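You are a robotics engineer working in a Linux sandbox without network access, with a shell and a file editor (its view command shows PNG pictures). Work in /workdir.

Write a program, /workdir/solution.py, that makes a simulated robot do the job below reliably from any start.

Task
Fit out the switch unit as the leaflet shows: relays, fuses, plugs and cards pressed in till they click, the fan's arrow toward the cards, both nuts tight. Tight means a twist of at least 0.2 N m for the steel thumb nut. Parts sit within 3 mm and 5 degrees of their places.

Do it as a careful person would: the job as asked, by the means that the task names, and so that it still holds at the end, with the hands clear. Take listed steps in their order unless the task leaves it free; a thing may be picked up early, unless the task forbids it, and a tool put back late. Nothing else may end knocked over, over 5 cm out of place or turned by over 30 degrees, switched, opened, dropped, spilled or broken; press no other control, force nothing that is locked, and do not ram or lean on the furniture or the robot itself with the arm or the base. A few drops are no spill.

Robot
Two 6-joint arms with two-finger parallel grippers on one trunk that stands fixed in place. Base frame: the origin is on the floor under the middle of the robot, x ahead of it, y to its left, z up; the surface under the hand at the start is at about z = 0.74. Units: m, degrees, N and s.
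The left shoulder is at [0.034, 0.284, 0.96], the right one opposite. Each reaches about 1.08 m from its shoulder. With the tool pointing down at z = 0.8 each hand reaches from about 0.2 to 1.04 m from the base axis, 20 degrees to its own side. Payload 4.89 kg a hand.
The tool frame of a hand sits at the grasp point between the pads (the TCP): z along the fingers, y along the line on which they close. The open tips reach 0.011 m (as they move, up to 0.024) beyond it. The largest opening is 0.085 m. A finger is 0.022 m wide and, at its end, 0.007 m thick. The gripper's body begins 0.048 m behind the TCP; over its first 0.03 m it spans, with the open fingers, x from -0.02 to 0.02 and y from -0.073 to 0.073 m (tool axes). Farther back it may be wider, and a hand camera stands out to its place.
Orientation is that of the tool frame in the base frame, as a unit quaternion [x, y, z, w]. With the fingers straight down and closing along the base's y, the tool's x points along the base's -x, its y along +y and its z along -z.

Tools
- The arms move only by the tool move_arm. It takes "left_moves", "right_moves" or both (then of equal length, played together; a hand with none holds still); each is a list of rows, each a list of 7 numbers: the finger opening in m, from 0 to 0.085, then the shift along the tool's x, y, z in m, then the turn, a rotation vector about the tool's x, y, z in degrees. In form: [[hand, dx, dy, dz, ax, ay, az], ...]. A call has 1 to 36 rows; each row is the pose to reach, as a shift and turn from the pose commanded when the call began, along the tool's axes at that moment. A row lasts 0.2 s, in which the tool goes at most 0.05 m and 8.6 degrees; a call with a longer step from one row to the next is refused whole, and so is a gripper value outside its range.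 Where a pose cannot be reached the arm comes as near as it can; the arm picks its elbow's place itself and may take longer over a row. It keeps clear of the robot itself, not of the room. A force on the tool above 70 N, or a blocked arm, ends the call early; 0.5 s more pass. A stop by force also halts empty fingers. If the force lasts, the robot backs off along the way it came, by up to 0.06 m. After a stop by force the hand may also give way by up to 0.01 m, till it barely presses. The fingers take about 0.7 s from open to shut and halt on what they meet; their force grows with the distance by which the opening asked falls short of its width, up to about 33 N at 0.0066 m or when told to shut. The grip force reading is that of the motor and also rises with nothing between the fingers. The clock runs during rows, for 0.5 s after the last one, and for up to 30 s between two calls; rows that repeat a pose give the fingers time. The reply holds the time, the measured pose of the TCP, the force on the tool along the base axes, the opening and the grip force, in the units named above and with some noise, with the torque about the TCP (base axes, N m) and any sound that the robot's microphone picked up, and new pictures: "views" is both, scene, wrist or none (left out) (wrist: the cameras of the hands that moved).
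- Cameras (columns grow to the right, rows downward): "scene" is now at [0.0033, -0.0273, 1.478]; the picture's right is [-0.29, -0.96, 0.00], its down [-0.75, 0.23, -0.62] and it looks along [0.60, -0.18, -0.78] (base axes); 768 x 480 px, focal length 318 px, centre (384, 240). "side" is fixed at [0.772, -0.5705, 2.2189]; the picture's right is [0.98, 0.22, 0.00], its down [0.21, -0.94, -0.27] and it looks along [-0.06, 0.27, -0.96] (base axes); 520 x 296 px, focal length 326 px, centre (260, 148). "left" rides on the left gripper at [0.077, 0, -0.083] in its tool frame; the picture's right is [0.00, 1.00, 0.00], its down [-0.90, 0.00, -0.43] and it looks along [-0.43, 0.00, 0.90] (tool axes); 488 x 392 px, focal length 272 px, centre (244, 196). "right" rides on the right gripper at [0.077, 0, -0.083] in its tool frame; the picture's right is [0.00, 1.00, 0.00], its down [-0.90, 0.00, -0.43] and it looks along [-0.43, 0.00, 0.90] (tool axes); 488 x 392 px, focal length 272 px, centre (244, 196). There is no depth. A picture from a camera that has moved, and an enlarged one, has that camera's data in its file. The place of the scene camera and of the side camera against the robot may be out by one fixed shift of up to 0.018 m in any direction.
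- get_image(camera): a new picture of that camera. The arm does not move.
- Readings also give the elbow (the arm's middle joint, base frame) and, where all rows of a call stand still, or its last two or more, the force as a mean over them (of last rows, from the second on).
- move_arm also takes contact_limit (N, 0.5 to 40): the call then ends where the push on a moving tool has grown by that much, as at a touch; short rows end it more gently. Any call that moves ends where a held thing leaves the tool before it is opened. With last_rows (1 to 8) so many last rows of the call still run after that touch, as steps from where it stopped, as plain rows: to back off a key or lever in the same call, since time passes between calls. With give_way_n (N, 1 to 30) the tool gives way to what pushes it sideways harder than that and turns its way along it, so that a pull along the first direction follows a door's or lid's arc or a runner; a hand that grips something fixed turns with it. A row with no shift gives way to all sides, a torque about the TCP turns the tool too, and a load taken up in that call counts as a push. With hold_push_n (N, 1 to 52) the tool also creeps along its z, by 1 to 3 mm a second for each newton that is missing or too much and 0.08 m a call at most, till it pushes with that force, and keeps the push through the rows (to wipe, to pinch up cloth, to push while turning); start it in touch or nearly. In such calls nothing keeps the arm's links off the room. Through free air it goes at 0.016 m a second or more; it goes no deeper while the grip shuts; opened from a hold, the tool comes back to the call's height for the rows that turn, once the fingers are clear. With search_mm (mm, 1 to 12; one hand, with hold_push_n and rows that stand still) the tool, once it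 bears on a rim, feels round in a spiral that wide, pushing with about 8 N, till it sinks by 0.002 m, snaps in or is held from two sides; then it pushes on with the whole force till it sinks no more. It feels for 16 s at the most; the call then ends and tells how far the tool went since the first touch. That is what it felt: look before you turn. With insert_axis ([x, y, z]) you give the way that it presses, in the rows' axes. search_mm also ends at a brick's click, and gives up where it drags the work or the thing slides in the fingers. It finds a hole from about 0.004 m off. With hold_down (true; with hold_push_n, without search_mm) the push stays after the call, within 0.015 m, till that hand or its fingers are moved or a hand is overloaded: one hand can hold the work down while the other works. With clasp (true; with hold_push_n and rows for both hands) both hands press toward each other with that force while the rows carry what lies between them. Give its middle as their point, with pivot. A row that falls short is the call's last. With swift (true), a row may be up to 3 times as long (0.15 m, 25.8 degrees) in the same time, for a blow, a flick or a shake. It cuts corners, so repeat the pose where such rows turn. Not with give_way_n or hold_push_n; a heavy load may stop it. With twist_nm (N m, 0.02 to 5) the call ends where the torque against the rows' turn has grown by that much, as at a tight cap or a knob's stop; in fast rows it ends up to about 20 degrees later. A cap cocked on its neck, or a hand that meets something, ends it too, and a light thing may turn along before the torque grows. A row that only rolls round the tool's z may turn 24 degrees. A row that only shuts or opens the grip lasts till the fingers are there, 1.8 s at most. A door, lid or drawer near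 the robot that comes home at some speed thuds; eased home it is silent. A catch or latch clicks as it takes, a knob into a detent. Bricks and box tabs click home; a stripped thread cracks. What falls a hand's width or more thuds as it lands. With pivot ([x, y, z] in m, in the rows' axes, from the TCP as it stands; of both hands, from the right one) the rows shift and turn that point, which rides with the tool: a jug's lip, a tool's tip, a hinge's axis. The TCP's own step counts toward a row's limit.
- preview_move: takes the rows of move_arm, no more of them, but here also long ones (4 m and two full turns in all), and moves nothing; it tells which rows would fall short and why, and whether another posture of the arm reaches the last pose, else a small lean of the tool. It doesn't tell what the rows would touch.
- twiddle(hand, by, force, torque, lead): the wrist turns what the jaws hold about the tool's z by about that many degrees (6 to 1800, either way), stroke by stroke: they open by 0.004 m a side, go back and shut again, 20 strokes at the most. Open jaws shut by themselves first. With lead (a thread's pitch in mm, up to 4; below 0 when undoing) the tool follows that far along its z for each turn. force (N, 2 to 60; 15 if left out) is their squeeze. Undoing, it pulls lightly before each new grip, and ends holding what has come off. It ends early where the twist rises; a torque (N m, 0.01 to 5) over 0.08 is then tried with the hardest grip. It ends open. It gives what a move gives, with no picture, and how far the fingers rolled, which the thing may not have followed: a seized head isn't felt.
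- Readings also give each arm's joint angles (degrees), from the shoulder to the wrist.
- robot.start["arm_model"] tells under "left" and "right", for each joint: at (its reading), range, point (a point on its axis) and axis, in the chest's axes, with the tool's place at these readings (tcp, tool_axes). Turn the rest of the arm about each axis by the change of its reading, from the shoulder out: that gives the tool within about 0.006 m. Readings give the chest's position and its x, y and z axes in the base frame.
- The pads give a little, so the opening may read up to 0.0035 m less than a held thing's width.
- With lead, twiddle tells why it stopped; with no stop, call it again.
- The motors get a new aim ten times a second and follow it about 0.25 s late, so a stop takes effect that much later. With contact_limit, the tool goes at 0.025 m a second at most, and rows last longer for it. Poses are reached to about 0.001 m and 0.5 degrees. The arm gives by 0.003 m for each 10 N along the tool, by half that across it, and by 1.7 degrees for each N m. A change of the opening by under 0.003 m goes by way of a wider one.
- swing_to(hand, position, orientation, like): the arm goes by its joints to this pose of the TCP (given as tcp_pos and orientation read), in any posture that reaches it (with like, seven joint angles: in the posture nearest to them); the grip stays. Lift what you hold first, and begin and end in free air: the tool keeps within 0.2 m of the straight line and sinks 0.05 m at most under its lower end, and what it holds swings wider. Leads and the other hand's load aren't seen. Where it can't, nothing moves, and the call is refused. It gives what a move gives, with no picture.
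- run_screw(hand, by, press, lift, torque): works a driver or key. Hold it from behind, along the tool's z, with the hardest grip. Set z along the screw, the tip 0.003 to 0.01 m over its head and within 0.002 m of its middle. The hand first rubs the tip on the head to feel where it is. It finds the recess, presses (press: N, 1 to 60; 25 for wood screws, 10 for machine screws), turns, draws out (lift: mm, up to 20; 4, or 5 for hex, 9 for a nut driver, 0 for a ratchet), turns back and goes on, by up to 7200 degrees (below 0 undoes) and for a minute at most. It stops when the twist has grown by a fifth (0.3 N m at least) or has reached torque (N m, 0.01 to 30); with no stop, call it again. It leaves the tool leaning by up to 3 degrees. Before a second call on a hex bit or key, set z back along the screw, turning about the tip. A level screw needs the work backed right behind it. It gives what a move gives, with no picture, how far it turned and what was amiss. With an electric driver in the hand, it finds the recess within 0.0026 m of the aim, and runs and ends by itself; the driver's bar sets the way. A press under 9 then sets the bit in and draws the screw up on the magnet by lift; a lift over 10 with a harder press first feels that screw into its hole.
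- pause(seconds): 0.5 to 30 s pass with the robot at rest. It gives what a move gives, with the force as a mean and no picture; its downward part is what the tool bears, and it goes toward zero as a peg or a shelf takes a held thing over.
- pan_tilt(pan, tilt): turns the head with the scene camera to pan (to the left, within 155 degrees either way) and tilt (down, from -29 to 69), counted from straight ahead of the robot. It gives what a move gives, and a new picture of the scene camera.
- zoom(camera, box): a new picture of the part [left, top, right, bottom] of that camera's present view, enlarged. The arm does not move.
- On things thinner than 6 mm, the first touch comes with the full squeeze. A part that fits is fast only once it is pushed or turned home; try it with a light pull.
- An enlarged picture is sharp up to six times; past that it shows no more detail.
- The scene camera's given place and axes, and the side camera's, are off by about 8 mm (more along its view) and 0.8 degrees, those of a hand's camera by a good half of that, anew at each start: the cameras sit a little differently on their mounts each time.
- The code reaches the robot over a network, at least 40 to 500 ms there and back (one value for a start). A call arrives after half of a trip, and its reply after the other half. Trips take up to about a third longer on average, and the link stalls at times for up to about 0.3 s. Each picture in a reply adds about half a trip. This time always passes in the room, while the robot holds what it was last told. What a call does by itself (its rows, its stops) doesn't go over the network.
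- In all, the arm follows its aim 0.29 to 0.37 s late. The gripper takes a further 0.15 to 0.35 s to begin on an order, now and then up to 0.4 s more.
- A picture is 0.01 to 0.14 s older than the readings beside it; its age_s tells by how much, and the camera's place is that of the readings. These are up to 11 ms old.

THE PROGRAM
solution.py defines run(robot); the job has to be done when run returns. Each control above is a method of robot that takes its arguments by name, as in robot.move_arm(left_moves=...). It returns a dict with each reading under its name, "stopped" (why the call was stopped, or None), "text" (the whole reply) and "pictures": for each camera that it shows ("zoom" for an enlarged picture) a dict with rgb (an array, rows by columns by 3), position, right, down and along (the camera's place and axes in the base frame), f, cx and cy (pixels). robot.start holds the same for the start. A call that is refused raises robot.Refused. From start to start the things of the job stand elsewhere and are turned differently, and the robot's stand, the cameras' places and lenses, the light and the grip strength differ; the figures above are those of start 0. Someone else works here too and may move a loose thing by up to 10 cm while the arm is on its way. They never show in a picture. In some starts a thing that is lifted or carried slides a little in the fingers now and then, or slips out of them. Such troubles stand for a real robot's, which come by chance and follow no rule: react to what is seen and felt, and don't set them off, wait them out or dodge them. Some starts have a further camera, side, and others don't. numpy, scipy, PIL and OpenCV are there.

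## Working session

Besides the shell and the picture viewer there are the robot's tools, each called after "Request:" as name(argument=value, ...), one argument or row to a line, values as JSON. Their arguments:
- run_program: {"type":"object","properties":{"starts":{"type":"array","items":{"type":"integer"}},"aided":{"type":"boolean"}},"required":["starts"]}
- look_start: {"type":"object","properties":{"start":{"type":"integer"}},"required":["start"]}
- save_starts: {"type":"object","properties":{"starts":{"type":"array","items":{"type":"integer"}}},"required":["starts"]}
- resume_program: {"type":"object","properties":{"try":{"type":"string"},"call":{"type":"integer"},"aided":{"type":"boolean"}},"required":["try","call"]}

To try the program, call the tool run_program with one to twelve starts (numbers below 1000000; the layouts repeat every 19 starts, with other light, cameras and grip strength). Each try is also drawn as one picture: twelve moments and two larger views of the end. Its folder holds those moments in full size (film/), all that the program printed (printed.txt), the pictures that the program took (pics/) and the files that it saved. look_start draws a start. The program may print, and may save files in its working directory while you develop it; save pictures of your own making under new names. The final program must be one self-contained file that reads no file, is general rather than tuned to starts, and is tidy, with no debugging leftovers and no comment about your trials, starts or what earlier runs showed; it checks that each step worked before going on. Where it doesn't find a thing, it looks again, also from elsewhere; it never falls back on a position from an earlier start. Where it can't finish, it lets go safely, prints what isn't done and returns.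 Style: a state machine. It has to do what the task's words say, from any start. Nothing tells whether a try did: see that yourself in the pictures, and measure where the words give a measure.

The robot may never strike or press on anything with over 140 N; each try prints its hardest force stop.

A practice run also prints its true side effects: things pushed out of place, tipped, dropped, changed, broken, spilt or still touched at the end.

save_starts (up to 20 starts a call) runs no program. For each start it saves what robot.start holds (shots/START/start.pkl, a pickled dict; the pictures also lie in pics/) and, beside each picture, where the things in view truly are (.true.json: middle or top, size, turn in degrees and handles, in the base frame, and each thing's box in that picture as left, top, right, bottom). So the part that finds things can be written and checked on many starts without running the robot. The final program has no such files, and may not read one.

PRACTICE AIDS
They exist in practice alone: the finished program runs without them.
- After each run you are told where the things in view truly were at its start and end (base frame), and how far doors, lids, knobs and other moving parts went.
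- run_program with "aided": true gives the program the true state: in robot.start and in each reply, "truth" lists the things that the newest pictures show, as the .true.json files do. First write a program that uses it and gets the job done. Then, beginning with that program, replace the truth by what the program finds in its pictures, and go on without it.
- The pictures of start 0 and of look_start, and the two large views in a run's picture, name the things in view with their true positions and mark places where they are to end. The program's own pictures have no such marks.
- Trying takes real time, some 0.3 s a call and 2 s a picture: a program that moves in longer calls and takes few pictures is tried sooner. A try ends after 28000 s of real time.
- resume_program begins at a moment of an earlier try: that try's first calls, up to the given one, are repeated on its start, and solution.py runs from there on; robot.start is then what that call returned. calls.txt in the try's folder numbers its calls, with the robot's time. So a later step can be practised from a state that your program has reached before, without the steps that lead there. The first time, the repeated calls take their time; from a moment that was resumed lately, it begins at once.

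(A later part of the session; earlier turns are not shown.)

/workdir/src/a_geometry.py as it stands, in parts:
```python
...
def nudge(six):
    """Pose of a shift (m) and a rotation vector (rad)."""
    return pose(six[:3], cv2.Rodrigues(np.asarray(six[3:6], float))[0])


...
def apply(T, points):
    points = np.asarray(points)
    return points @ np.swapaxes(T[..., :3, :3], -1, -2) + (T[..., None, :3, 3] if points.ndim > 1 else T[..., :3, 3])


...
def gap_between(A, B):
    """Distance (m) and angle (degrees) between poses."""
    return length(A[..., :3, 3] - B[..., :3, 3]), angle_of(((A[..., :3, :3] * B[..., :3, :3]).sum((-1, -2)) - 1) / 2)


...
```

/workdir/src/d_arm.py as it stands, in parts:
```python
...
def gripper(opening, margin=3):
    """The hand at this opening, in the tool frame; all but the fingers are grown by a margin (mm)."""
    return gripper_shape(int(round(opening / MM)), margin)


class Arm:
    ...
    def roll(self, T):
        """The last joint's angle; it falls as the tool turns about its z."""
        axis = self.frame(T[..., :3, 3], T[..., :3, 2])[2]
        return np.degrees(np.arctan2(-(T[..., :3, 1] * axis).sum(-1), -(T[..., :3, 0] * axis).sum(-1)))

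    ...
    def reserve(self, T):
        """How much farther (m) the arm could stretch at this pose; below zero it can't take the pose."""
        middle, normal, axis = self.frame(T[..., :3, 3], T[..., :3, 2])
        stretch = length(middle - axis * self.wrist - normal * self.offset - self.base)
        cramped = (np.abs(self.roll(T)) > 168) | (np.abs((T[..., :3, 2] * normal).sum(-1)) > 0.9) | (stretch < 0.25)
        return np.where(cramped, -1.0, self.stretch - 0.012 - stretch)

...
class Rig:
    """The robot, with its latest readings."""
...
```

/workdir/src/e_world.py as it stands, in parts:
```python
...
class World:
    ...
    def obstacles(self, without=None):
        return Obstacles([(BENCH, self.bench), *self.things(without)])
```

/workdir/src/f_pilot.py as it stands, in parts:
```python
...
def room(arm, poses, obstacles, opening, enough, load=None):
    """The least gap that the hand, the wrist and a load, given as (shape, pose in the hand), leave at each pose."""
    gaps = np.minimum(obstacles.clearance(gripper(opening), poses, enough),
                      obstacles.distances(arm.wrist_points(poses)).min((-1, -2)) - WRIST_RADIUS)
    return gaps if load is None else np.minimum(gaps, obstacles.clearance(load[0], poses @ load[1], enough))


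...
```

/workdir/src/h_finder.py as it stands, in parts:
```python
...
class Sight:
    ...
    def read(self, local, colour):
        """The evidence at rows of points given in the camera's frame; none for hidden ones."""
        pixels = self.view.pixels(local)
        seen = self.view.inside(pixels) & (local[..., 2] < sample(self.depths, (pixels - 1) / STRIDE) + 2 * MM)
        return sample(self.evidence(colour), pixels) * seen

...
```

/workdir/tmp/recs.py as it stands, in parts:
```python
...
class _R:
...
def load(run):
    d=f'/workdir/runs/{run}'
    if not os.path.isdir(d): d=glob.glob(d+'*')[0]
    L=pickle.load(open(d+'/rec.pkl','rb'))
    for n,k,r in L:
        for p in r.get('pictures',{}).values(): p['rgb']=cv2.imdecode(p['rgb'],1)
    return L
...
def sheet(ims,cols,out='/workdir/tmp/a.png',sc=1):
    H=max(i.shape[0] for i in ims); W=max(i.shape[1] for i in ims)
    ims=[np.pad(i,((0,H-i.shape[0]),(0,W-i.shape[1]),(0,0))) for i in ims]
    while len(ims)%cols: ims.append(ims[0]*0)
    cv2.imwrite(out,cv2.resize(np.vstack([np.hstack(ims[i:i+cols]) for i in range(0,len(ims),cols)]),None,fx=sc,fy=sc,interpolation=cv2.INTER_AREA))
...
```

View /workdir/runs/012_start31/film.png

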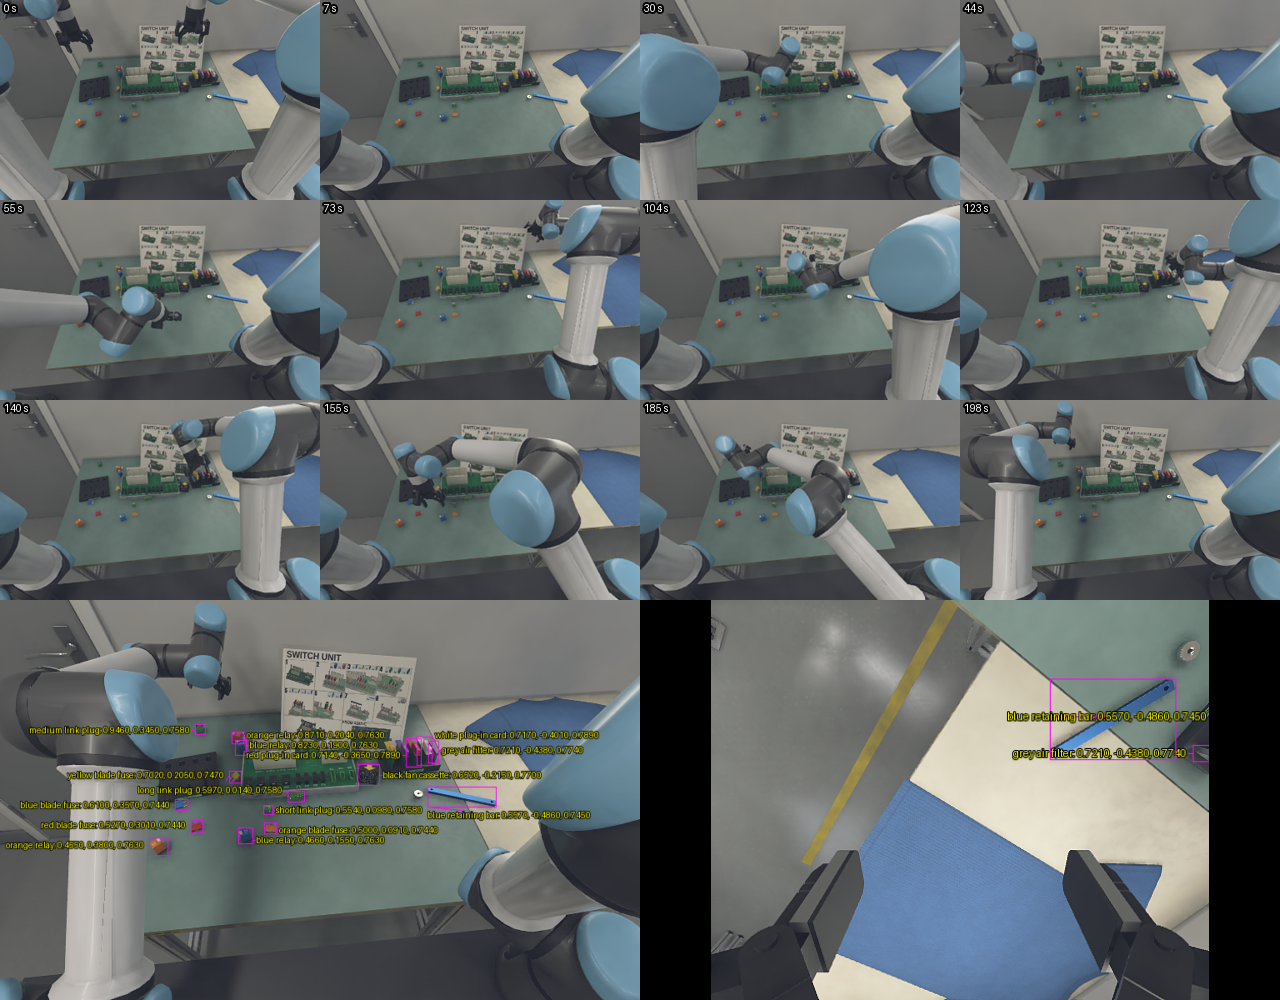

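```bash
cd /workdir; cat > tmp/t1.py <<'E'
exec(open('/workdir/tmp/recs.py').read())
L=load('012_start31'); rig=Rig(_R(L[0][2])); C=pickle.load(open('runs/012_start31/cal.pkl','rb')); W=World(C['unit'])
for i in range(1,54):
    n,k,r=L[i]
    if n=='move_arm':
        a=rig.left if 'left_moves' in k else rig.right; T0=a.pose
        way=np.array([T0@nudge([*x[1:4],*np.radians(x[4:])]) for x in k[a.name+'_moves']]); rig.reading=r
        low=apply(way,gripper(0.085,0).points)[...,2].min(1)
        if i>=44:
            print(i,a.name,len(way),'miss',np.round(gap_between(a.pose,way[-1]),3),r['time_s'],[t['centre'] for t in r.get('truth') or [] if t['name']=='red plug-in card'])
        if i in(48,50,51):
            for T,l in zip(way,low): print('   ',T[:3,3].round(3),T[:3,2].round(2),a.roll(T).round(),a.reserve(T).round(3),l.round(3),room(a,T[None],W.obstacles(),0.085,0.1).round(3))
    elif i>=44: print(i,n,[t['centre'] for t in r.get('truth') or [] if t['name']=='red plug-in card'])
sheet([L[i][2]['pictures']['right']['rgb'][:,:,::-1] for i in (46,49,53) if L[i][0]=='get_image'],3)
E
python3 tmp/t1.py
```

```text
44 left 4 miss [ 0.091 38.14 ] 58.8 [[0.719, -0.365, 0.789]]
45 left 7 miss [0.002 0.468] 60.9 [[0.719, -0.365, 0.789]]
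46 get_image [[0.719, -0.365, 0.789]]
47 left 25 miss [0.012 0.531] 66.8 [[0.719, -0.365, 0.789]]
48 right 14 miss [0.002 0.485] 70.3 [[0.719, -0.365, 0.789]]
    [ 0.404 -0.608  1.112] [ 0.   -0.02 -1.  ] 5.0 0.332 1.101 [0.1]
    [ 0.445 -0.591  1.104] [ 0.   -0.04 -1.  ] 10.0 0.322 1.091 [0.1]
    [ 0.486 -0.575  1.095] [ 0.   -0.06 -1.  ] 15.0 0.309 1.081 [0.1]
    [ 0.527 -0.559  1.086] [ 0.   -0.07 -1.  ] 20.0 0.292 1.071 [0.1]
    [ 0.567 -0.543  1.077] [ 0.   -0.09 -1.  ] 25.0 0.272 1.061 [0.1]
    [ 0.608 -0.527  1.068] [ 0.   -0.11 -0.99] 30.0 0.249 1.052 [0.1]
    [ 0.649 -0.511  1.059] [ 0.   -0.13 -0.99] 35.0 0.223 1.042 [0.1]
    [ 0.69  -0.494  1.05 ] [ 0.   -0.15 -0.99] 40.0 0.194 1.032 [0.1]
    [ 0.731 -0.478  1.042] [ 0.   -0.17 -0.99] 45.0 0.164 1.023 [0.1]
    [ 0.772 -0.462  1.033] [ 0.   -0.19 -0.98] 50.0 0.132 1.013 [0.1]
    [ 0.813 -0.446  1.024] [ 0.   -0.21 -0.98] 55.0 0.098 1.004 [0.1]
    [ 0.854 -0.43   1.015] [ 0.   -0.22 -0.97] 60.0 0.063 0.996 [0.1]
    [ 0.895 -0.413  1.006] [-0.   -0.24 -0.97] 65.0 0.026 0.987 [0.066]
    [ 0.895 -0.413  1.006] [-0.   -0.24 -0.97] 65.0 0.026 0.987 [0.066]
49 get_image [[0.719, -0.365, 0.789]]
50 right 7 miss [0.02  3.222] 72.5 [[0.719, -0.365, 0.789]]
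    [ 0.899 -0.415  0.99 ] [ 0.07 -0.2  -0.98] 80.0 0.048 0.971 [0.063]
    [ 0.903 -0.417  0.976] [ 0.16 -0.17 -0.97] 96.0 0.071 0.956 [0.067]
    [ 0.907 -0.42   0.962] [ 0.24 -0.12 -0.96] 112.0 0.093 0.939 [0.066]
    [ 0.911 -0.422  0.947] [ 0.32 -0.08 -0.94] 128.0 0.114 0.923 [0.059]
    [ 0.915 -0.425  0.933] [ 0.4  -0.04 -0.92] 144.0 0.132 0.907 [0.055]
    [ 0.919 -0.428  0.919] [ 0.47 -0.   -0.88] 160.0 0.149 0.893 [0.062]
    [ 0.919 -0.428  0.919] [ 0.47 -0.   -0.88] 160.0 0.149 0.893 [0.062]
51 right 8 miss [0.026 3.56 ] 75.1 [[0.714, -0.365, 0.789]]
    [ 0.881 -0.436  0.935] [ 0.36 -0.03 -0.93] 147.0 0.155 0.911 [0.085]
    [ 0.838 -0.443  0.933] [ 0.25 -0.08 -0.97] 136.0 0.17 0.912 [0.1]
    [ 0.795 -0.45   0.93 ] [ 0.13 -0.14 -0.98] 125.0 0.183 0.914 [0.1]
    [ 0.752 -0.457  0.927] [ 0.01 -0.2  -0.98] 114.0 0.193 0.912 [0.1]
    [ 0.709 -0.464  0.924] [-0.12 -0.25 -0.96] 103.0 0.205 0.904 [0.1]
    [ 0.666 -0.471  0.922] [-0.23 -0.29 -0.93] 93.0 0.218 0.898 [0.1]
    [ 0.623 -0.478  0.919] [-0.33 -0.33 -0.88] 82.0 0.234 0.893 [0.1]
    [ 0.623 -0.478  0.919] [-0.33 -0.33 -0.88] 82.0 0.234 0.893 [0.1]
52 right 6 miss [0.004 0.247] 77.0 [[0.714, -0.365, 0.789]]
53 get_image [[0.714, -0.365, 0.789]]Traceback (most recent call last):
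  File "/workdir/tmp/t1.py", line 14, in <module>
    sheet([L[i][2]['pictures']['right']['rgb'][:,:,::-1] for i in (46,49,53) if L[i][0]=='get_image'],3)
           ~~~~~~~~~~~~~~~~~~~^^^^^^^^^
KeyError: 'right'
```

```bash
cd /workdir && ls && wc -l src/*.py dev/*.py tmp/*.py && cat src/a_geometry.py
```

```text
dev
pics
runs
shots
solution.py
src
start0
tmp
   238 src/a_geometry.py
   135 src/b_models.py
   248 src/c_vision.py
   194 src/d_arm.py
    55 src/e_world.py
    94 src/f_pilot.py
    67 src/g_calibration.py
   238 src/h_finder.py
    55 src/i_scout.py
    26 dev/dry.py
    11 dev/e1.py
    12 dev/e2.py
    24 dev/e3.py
    24 dev/e4.py
    42 dev/e5.py
    73 dev/e6.py
    60 dev/e7.py
    25 dev/e8.py
    48 dev/lib0.py
    32 dev/rec.py
    12 dev/s1.py
    19 dev/s2.py
     2 dev/start4.py
    48 tmp/ba.py
    22 tmp/col.py
    22 tmp/f1.py
    33 tmp/f2.py
    14 tmp/f3.py
    15 tmp/f4.py
    24 tmp/f5.py
     7 tmp/g1.py
    20 tmp/h1.py
     9 tmp/h2.py
    11 tmp/mont.py
    17 tmp/ortho.py
    65 tmp/recs.py
    66 tmp/shapefit.py
    14 tmp/t1.py
    30 tmp/t2.py
     8 tmp/t3.py
    10 tmp/t4.py
     9 tmp/t5.py
    15 tmp/tab.py
    39 tmp/util.py
  2232 total
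"""Fits out the switch unit: relays, fuses, plugs, cards, fan, filter, retaining bar and thumb nuts.

The hand cameras are calibrated on the unit and survey the bench. A state machine then takes each part
through plan, grip, carry, insert and verify, by way of the bench where one grip or one hand won't do.
"""

import collections
import functools
import itertools

import cv2
import numpy as np
from scipy.spatial.transform import Rotation

MM = 0.001
X, Y, Z = np.eye(3)


# ---------------------------------------------------------------- poses (4 x 4, or stacks of them)

def pose(position=(0, 0, 0), rotation=np.eye(3)):
    T = np.zeros(np.broadcast_shapes(np.shape(position)[:-1], np.shape(rotation)[:-2]) + (4, 4))
    T[..., :3, :3], T[..., :3, 3], T[..., 3, 3] = rotation, position, 1
    return T


def shift(x=0.0, y=0.0, z=0.0):
    return pose((x, y, z))


def turn(axis, degrees):
    return pose(rotation=Rotation.from_rotvec(np.multiply.outer(np.radians(degrees), axis)).as_matrix())


def nudge(six):
    """Pose of a shift (m) and a rotation vector (rad)."""
    return pose(six[:3], cv2.Rodrigues(np.asarray(six[3:6], float))[0])


def inverse(T):
    back = np.swapaxes(T[..., :3, :3], -1, -2)
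    return pose(-(back @ T[..., :3, 3:])[..., 0], back)


def apply(T, points):
    points = np.asarray(points)
    return points @ np.swapaxes(T[..., :3, :3], -1, -2) + (T[..., None, :3, 3] if points.ndim > 1 else T[..., :3, 3])


def rotation_vector(T):
    """In degrees."""
    return np.degrees(Rotation.from_matrix(T[..., :3, :3]).as_rotvec())


def length(v):
    return np.linalg.norm(v, axis=-1)


def unit_vector(v):
    return v / np.maximum(length(v), 1e-12)[..., None]


def angle_of(cosine):
    return np.degrees(np.arccos(np.clip(cosine, -1, 1)))


def gap_between(A, B):
    """Distance (m) and angle (degrees) between poses."""
    return length(A[..., :3, 3] - B[..., :3, 3]), angle_of(((A[..., :3, :3] * B[..., :3, :3]).sum((-1, -2)) - 1) / 2)


def lean(T):
    """How far (degrees) a tool or a camera points away from straight down."""
    return angle_of(-T[..., 2, 2])


def heading(T):
    """Where a frame's x axis points (degrees), seen from above."""
    return np.degrees(np.arctan2(T[..., 1, 0], T[..., 0, 0]))


def levelled(up):
    """The shortest turn that brings the direction `up` upright."""
    axis = np.cross(up, Z)
    return turn(unit_vector(axis) if length(axis) > 1e-9 else X, angle_of(unit_vector(np.asarray(up, float))[2]))


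def wrap(degrees):
    return (degrees + 180) % 360 - 180


def ramp(value, start, end):
    return np.clip((value - start) / (end - start), 0, 1)


def around(middle, half):
    return middle - half, middle + half


def spans(ranges):
    """Lower and upper ends (m) of ranges given in mm; a number r means (-r, r)."""
    return np.array([sorted(r) if np.ndim(r) else (-r, r) for r in ranges], float).T * MM


# ---------------------------------------------------------------- shapes

CORNERS = np.array(list(itertools.product((0, 1), repeat=3)))
SIDES = unit_vector(np.array([v for v in itertools.product(range(-3, 4), repeat=3) if max(np.abs(v)) == 3], float))


class Shape:
    """Coloured boxes, each (colour, x range, y range, z range) in mm."""

    def __init__(self, boxes, spacing=1.5):
        self.colours = np.array([box[0] for box in boxes] + ["none"])
        self.lo, self.hi = np.array([spans(box[1:]) for box in boxes]).transpose(1, 0, 2)
        self.corners = self.lo[:, None] + CORNERS * (self.hi - self.lo)[:, None]
        self.points = self.corners.reshape(-1, 3)
        self.middle = (self.lo.min(0) + self.hi.max(0)) / 2
        self.radius = length(self.points - self.middle).max()
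        self.spacing = spacing * MM

    def edges(self):
        """Points along all edges, with their directions."""
        points, tangents = [], []
        for lo, hi, corners in zip(self.lo, self.hi, self.corners):
            for axis, direction in enumerate(np.eye(3)):
                count = min(int((hi - lo)[axis] / self.spacing + 1e-6), 30)
                steps = (np.arange(count) + 0.5) / max(count, 1) * (hi - lo)[axis]
                for corner in corners[CORNERS[:, axis] == 0]:
                    points.append(corner + steps[:, None] * direction)
                    tangents.append(np.tile(direction, (count, 1)))
        return np.vstack(points), np.vstack(tangents)

    def patches(self):
        """Small patches that tile all boxes: rows of middle, outward normal times area, and box."""
        for box, (lo, hi) in enumerate(zip(self.lo, self.hi)):
            counts = np.clip(np.ceil((hi - lo) / self.radius * 6), 1, 14).astype(int)
            ticks = [a + (np.arange(n) + 0.5) / n * (b - a) for a, b, n in zip(lo, hi, counts)]
            for axis, (end, sign) in itertools.product(range(3), ((lo, -1), (hi, 1))):
                area = np.delete((hi - lo) / counts, axis).prod()
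                for point in itertools.product(*ticks[:axis], [end[axis]], *ticks[axis + 1:]):
                    yield (*point, *np.eye(3)[axis] * sign * area, box)

    def skin(self):
        """The patches with a clear colour: middles, normals times area (mm²), colours, and which show from each side."""
        rows = np.array(list(self.patches()))
        points, normals, colours = rows[:, :3], rows[:, 3:6] / MM ** 2, self.colours[rows[:, 6].astype(int)]
        outside = points + unit_vector(normals) * 0.05 * MM
        shows = np.array([self.cast(eye, outside - eye)[0] > 1 for eye in self.middle + SIDES])
        keep = shows.any(0) & ~np.isin(colours, ("dull", "board"))
        shows |= SIDES @ normals.T < 0
        return points[keep], normals[keep], colours[keep], shows[:, keep]

    def crossings(self, origin, rays, grow):
        """Where each ray enters and leaves each box's slab along each axis."""
        scale = (1 / np.where(np.abs(rays) < 1e-9, 1e-9, rays)).astype(np.float32).T[:, :, None]
        a = (self.lo - grow - origin).astype(np.float32).T[:, None] * scale
        b = (self.hi + grow - origin).astype(np.float32).T[:, None] * scale
        return np.minimum(a, b), np.maximum(a, b)

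    def cast(self, origin, rays, grow=0.0):
        """Per ray: the multiple of it at which a box is met, that box (-1: none) and the face's axis."""
        enter, leave = self.crossings(origin, rays, grow)
        near = enter.max(0)
        near[(near > leave.min(0)) | (near < 0)] = np.inf
        box, index = near.argmin(1), np.arange(len(rays))
        depth = near[index, box]
        return depth, np.where(np.isfinite(depth), box, -1), enter[:, index, box].argmax(0)


class RoundShape(Shape):
    """Coloured cylinders about the z axis, each (colour, radius, z range) in mm."""

    def __init__(self, cylinders):
        super().__init__([(colour, radius, radius, heights) for colour, radius, heights in cylinders])

    def edges(self):
        ring = turn(Z, np.arange(0, 360, 10.0))
        points = [ring[:, :3, 0] * hi[0] + Z * z for lo, hi in zip(self.lo, self.hi) for z in (lo[2], hi[2])]
        return np.vstack(points), np.tile(ring[:, :3, 1], (len(points), 1))

    def patches(self):
        for box, (lo, hi) in enumerate(zip(self.lo, self.hi)):
            r, tall, arc = hi[0], hi[2] - lo[2], 2 * np.pi / 18
            for out in turn(Z, np.arange(0, 360, 20.0))[:, :3, 0]:
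                for share in (1 / 6, 1 / 2, 5 / 6):
                    yield (*out * r + Z * (lo[2] + share * tall), *out * r * arc * tall / 3, box)
                    for end, sign in ((lo, -1), (hi, 1)):
                        yield (*out * r * share + Z * end[2], *Z * sign * r * share * arc * r / 3, box)

    def crossings(self, origin, rays, grow):
        enter, leave = super().crossings(origin, rays, grow)
        square = (rays[:, :2] ** 2).sum(1)[:, None] + 1e-12
        nearest = -(rays[:, :2] @ origin[:2])[:, None] / square
        rest = nearest ** 2 - (origin[:2] @ origin[:2] - (self.hi[:, 0] + grow) ** 2) / square
        half = np.where(rest > 0, np.sqrt(np.abs(rest)), -1.0)
        enter[:2], leave[:2] = nearest - half, nearest + half
        return enter, leave


class Obstacles:
    """The boxes of several things, each (shape, pose), in one frame."""

    def __init__(self, things):
        self.centres = np.vstack([apply(T, (shape.lo + shape.hi) / 2) for shape, T in things])
        self.halves = np.vstack([(shape.hi - shape.lo) / 2 for shape, _ in things])
        self.axes = np.vstack([np.tile(T[:3, :3], (len(shape.lo), 1, 1)) for shape, T in things])

    def distances(self, points):
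        """From each point to each box."""
        flat = self.axes.transpose(1, 0, 2).reshape(3, -1)
        local = (points @ flat).reshape(points.shape[:-1] + (-1, 3)) - np.einsum("mji,mj->mi", self.axes, self.centres)
        return length(np.maximum(np.abs(local) - self.halves, 0))

    def clearance(self, shape, poses, enough):
        """The least gap, up to `enough`, that the shape leaves at each pose (by separating axes)."""
        gaps = np.full(len(poses), float(enough))
        centres, halves = (shape.lo + shape.hi) / 2, (shape.hi - shape.lo) / 2
        for first in range(0, len(poses), 200):
            which, box = np.nonzero(self.distances(apply(poses[first:first + 200], shape.middle)) < shape.radius + enough)
            which += first
            back = poses[which, :3, :3].transpose(0, 2, 1)
            axes, offset = back @ self.axes[box], (back @ (self.centres[box] - poses[which, :3, 3])[..., None])[..., 0]
            extent = (np.abs(axes) @ self.halves[box][..., None])[..., 0]
            rough = functools.reduce(np.maximum, (np.abs(offset[:, i, None] - centres[:, i]) - halves[:, i]
                                                  - extent[:, i, None] for i in range(3)))
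            pair, own = np.nonzero(rough < enough)
            axes, offset = axes[pair], offset[pair] - centres[own]
            theirs = axes.transpose(0, 2, 1)
            tests = unit_vector(np.concatenate([theirs] + [np.cross(e, theirs) + 1e-6 for e in np.eye(3)], 1))
            fine = (np.abs(tests @ offset[..., None]) - np.abs(tests) @ halves[own][..., None]
                    - np.abs(tests @ axes) @ self.halves[box[pair]][..., None])[..., 0].max(1)
            np.minimum.at(gaps, which[pair], np.maximum(rough[pair, own], fine))
        return gaps
```

```bash
cd /workdir && cat src/b_models.py
```

```text
# ---------------------------------------------------------------- the unit, its bench and its parts
# Unit frame: the middle of the board's top face, x to the right, y to the rear. Part frames: the middle
# of the foot, with the unit's axes once the part is fitted. "dull" marks boxes with no edges to rely on.

BOARD_HEIGHT = 30.2 * MM
FRONT_ROW, REAR_ROW = -58.1, 43.1
RELAY_X = (-155.1, -117.1, -79.1, -41.0)
FUSE_X = (-3.9, 21.1, 46.1, 71.1)
PLUG_X = (103.3, 132.3, 161.3)
PLUG_HALF_LENGTH = (22.75, 11.35, 15.1)
CARD_X = (-124.0, -90.0, -56.0, -22.0)
FAN_X, FILTER_X = 95.3, 145.3
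POST_X, POST_Y, POST_TOP, STUD_TOP = (-161.0, 15.0), 72.1, 75.7, 94.0
RACK_SLOT_X, RACK_FLOOR = (-74.0, -37.0, 0.0, 37.0, 74.0), 4.0


def unit_boxes():
    boxes = [("grey", 179.9, 94.9, (-30.2, -2.3)), ("board", 175, 90, (-2.3, 0)),
             ("dull", 198, 11, (-30.2, -27)), ("dull", 193, 5, (-27, -24))]
    boxes += [("black", around(x, 12), around(FRONT_ROW, 15.45), (0, 13.6)) for x in RELAY_X]
    boxes += [("black", around(x, 6.45), around(FRONT_ROW, 16.95), (0, 15.6)) for x in FUSE_X]
    boxes += [("dull", around(x, 5), (12, 61), (0, 10.8)) for x in CARD_X]
    for x, half in zip(PLUG_X, PLUG_HALF_LENGTH):
        half += 1.3
        for s in (-1, 1):
            boxes += [("green", (x + s * 6.75, x + s * 4.4), around(FRONT_ROW, half), (0, 12.3)),
                      ("green", around(x, 4.4), (FRONT_ROW + s * half, FRONT_ROW + s * (half - 2.35)), (0, 12.3))]
    for s in (-1, 1):
        boxes += [("white", (-138, -8), (REAR_ROW + s * 34.25, REAR_ROW + s * 43.1), (0, 66.8)),
                  ("white", (75.3, 157.4), (REAR_ROW + s * 30.8, REAR_ROW + s * 36), (0, 33.5))]
        boxes += [("white", span, (REAR_ROW + s * 26.1, REAR_ROW + s * 30.8), (0, 33.5))
                  for span in ((75.3, 82.3), (108.4, 140.7), (149.9, 157.4))]
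    for x in POST_X:
        boxes += [("dull", around(x, 6), around(POST_Y, 6), (0, POST_TOP)),
                  ("dull", around(x, 3), around(POST_Y, 3), (POST_TOP, STUD_TOP))]
    return boxes


UNIT = Shape(unit_boxes(), spacing=3)

# The unit is bolted to its bench. Bench frame: the unit's, but at the height of the bench top.
BENCH = Shape([("dull", 900, (-700, 500), (-100, 0)), ("dull", 900, (335, 500), (0, 900))])
BENCH_X, BENCH_Y = (-0.495, 0.68), (-0.46, 0.335)
LEAFLET = Shape([("print", 214, (0, 6), (0, 301))], spacing=6)
LEAFLET_POSE = shift(0.09, 0.135) @ turn(X, -30)


class Kind:
    """A sort of part.

    colour: the one it is spotted by. faces: pairs of faces to grip, each as (axis of closing, the box between
    them). rests: the directions that may point up as it lies; it may be put down on the first `steady` of
    them. twins: the poses in which it is the same as before.
    """

    def __init__(self, name, shape, colour, faces, rests, steady, twins=()):
        self.name, self.shape, self.colour, self.steady = name, shape, colour, steady
        self.faces = [("xyz".index(axis), *spans(box)) for axis, *box in faces]
        self.twins = np.array([np.eye(4)] + [pose(shape.middle) @ T @ pose(-shape.middle) for T in twins])
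        turns = [levelled(up) @ pose(-shape.middle) for up in rests]
        self.rests = np.array([shift(z=-apply(T, shape.points)[:, 2].min()) @ T for T in turns])

    def off_rest(self, T):
        """The angle (degrees) by which the part at a pose is tipped from the nearest of its rests."""
        return angle_of((T[..., 2, :3] @ (self.rests[:, None] @ self.twins)[..., 2, :3].reshape(-1, 3).T).max(-1))


HALF_TURN = (turn(Z, 180),)
KIT_TRAY = Kind("kit tray", Shape([("black", 90.1, 88.1, (0, 16.2))], spacing=4), "black", [], [Z], 0, HALF_TURN)
RACK = Kind("card rack", Shape([("black", 92.2, 46.1, (0, 26))], spacing=3), "black", [], [Z], 0, HALF_TURN)


def relay(colour):
    shape = Shape([("dull", 7.5, 9.6, (0, 9)), ("black", 10.7, 13.95, (9, 13.2)),
                   (colour, 10.65, 13.85, (13.2, 43.6)), ("white", 5.5, (-12.4, -5.5), (43.6, 46.7))])
    faces = [(axis, 10.7, 13.9, (10, 43.6)) for axis in "yx"] + [("z", 6, (-12, 9), (0, 46.7))]
    return Kind(colour + " relay", shape, colour, faces, [Z, X, -X, Y, -Y], 3)


def fuse(colour):
    shape = Shape([("grey", 0.5, around(s * 8.1, 4), (0, 12.3)) for s in (-1, 1)]
                  + [(colour, 3.5, 14, (12.3, 30.1)), (colour, 4.35, 14.4, (30.1, 32.9))], spacing=1.2)
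    faces = [("y", 3.8, 14.3, (12.3, 32.9)), ("x", 4.2, 14, (20, 32.9)), ("z", 3, 12, (0, 32.9))]
    return Kind(colour + " fuse", shape, colour, faces, [(1, 0, 0.04), -Z, Y, Z], 1, HALF_TURN)


def plug(size, half, wire):
    shape = Shape([("green", 3.9, half - 1.4, (0, 9)), ("green", 6.9, half, (9, 27.3)),
                   (wire, 1.3, half - 4, (34, 36.7))]
                  + [(wire, 1.3, around(s * (half - 3.8), 1.3), (27.3, 34)) for s in (-1, 1)])
    faces = [(axis, 6.9, half, (9, 27.3)) for axis in "yx"]
    return Kind(size + " plug", shape, "green", faces, [Z, X, Y], 2, HALF_TURN)


def card(colour):
    shape = Shape([("board", 0.8, 38.1, (0, 70.9)), (colour, 9.1, 40, (70.9, 73.8)),
                   (colour, 5.8, (-38, 3.8), (73.8, 90.8))], spacing=2)
    faces = [("x", 5.9, (-24, 3.8), (73.8, 90.8)), ("y", 5.8, (-38, 3.8), (73.8, 90.8))]
    kind = Kind(colour + " card", shape, colour, faces, [(1, 0, 0.117), (-1, 0, 0.117), Z], 2)
    kind.rests[2, 2, 3] += RACK_FLOOR * MM
    return kind


RELAYS = [relay("orange"), relay("blue")] * 2
FUSES = [fuse(colour) for colour in ("orange", "red", "yellow", "blue")]
PLUGS = [plug(*row) for row in zip(("long", "short", "medium"), PLUG_HALF_LENGTH, ("red", "white", "black"))]
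CARDS = [card(colour) for colour in ("red", "white", "yellow", "purple")]
FAN = Kind("fan", Shape([("black", 12.45, 29.9, (0, 59.9)), ("yellow", (0, 11), 7, (59.9, 60)),
                         ("yellow", (-4, 0), 13, (59.9, 60)), ("yellow", (-9, -4), 6, (59.9, 60))], spacing=2.5),
           "black", [(axis, 12.45, 29.9, (0, 60)) for axis in "xyz"], [Z, X, -X, Y, -Y, -Z], 6)
FILTER = Kind("filter", Shape([("grey", 4, 30, (0, 60))], spacing=2),
              "grey", [(axis, 4, 30, (0, 60)) for axis in "xyz"], [X, -X, Z], 3)
BAR = Kind("bar", Shape([("blue", 99.2, 8.9, (0, 10))], spacing=2),
           "blue", [(axis, 20, 8.9, (0, 10)) for axis in "yz"], [Z, Y], 1, [turn(axis, 180) for axis in (Z, X, Y)])
NUT = Kind("nut", RoundShape([("grey", 12.7, (5, 16)), ("dull", 8, (0, 5)), ("black", 3.3, (-0.1, 16.1))]),
           "grey", [("y", 8, 13, (5, 16))], [Z, -Z], 2, turn(Z, np.arange(30, 360, 30.0)))

# A place: its part's pose in the unit frame, how far above that the part first meets it, and if it clicks.
Place = collections.namedtuple("Place", "name kind seat depth clicks")


def place(name, kind, x, y, foot, mouth, clicks=False):
    return Place(name, kind, shift(x * MM, y * MM, foot * MM), (mouth - foot) * MM, clicks)


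LEAFLET_STEPS = (
    [place(f"relay K{i + 1}", RELAYS[i], x, FRONT_ROW, 4.8, 13.6, True) for i, x in enumerate(RELAY_X)]
    + [place(f"fuse F{i + 1}", FUSES[i], x, FRONT_ROW, 3.3, 15.6, True) for i, x in enumerate(FUSE_X)]
    + [place(f"plug X{i + 1}", PLUGS[i], x, FRONT_ROW, 3.5, 12.3, True) for i, x in enumerate(PLUG_X)]
    + [place(f"card in slot {i + 1}", CARDS[i], x, REAR_ROW, 2.4, 66.8, True) for i, x in enumerate(CARD_X)]
    + [place("filter", FILTER, FILTER_X, REAR_ROW, 1.7, 33.5), place("fan", FAN, FAN_X, REAR_ROW, 1.7, 33.5),
       place("bar", BAR, sum(POST_X) / 2, POST_Y, POST_TOP, STUD_TOP)]
    + [place(f"{side} nut", NUT, x, POST_Y, POST_TOP + 10, STUD_TOP) for side, x in zip(("left", "right"), POST_X)])
```

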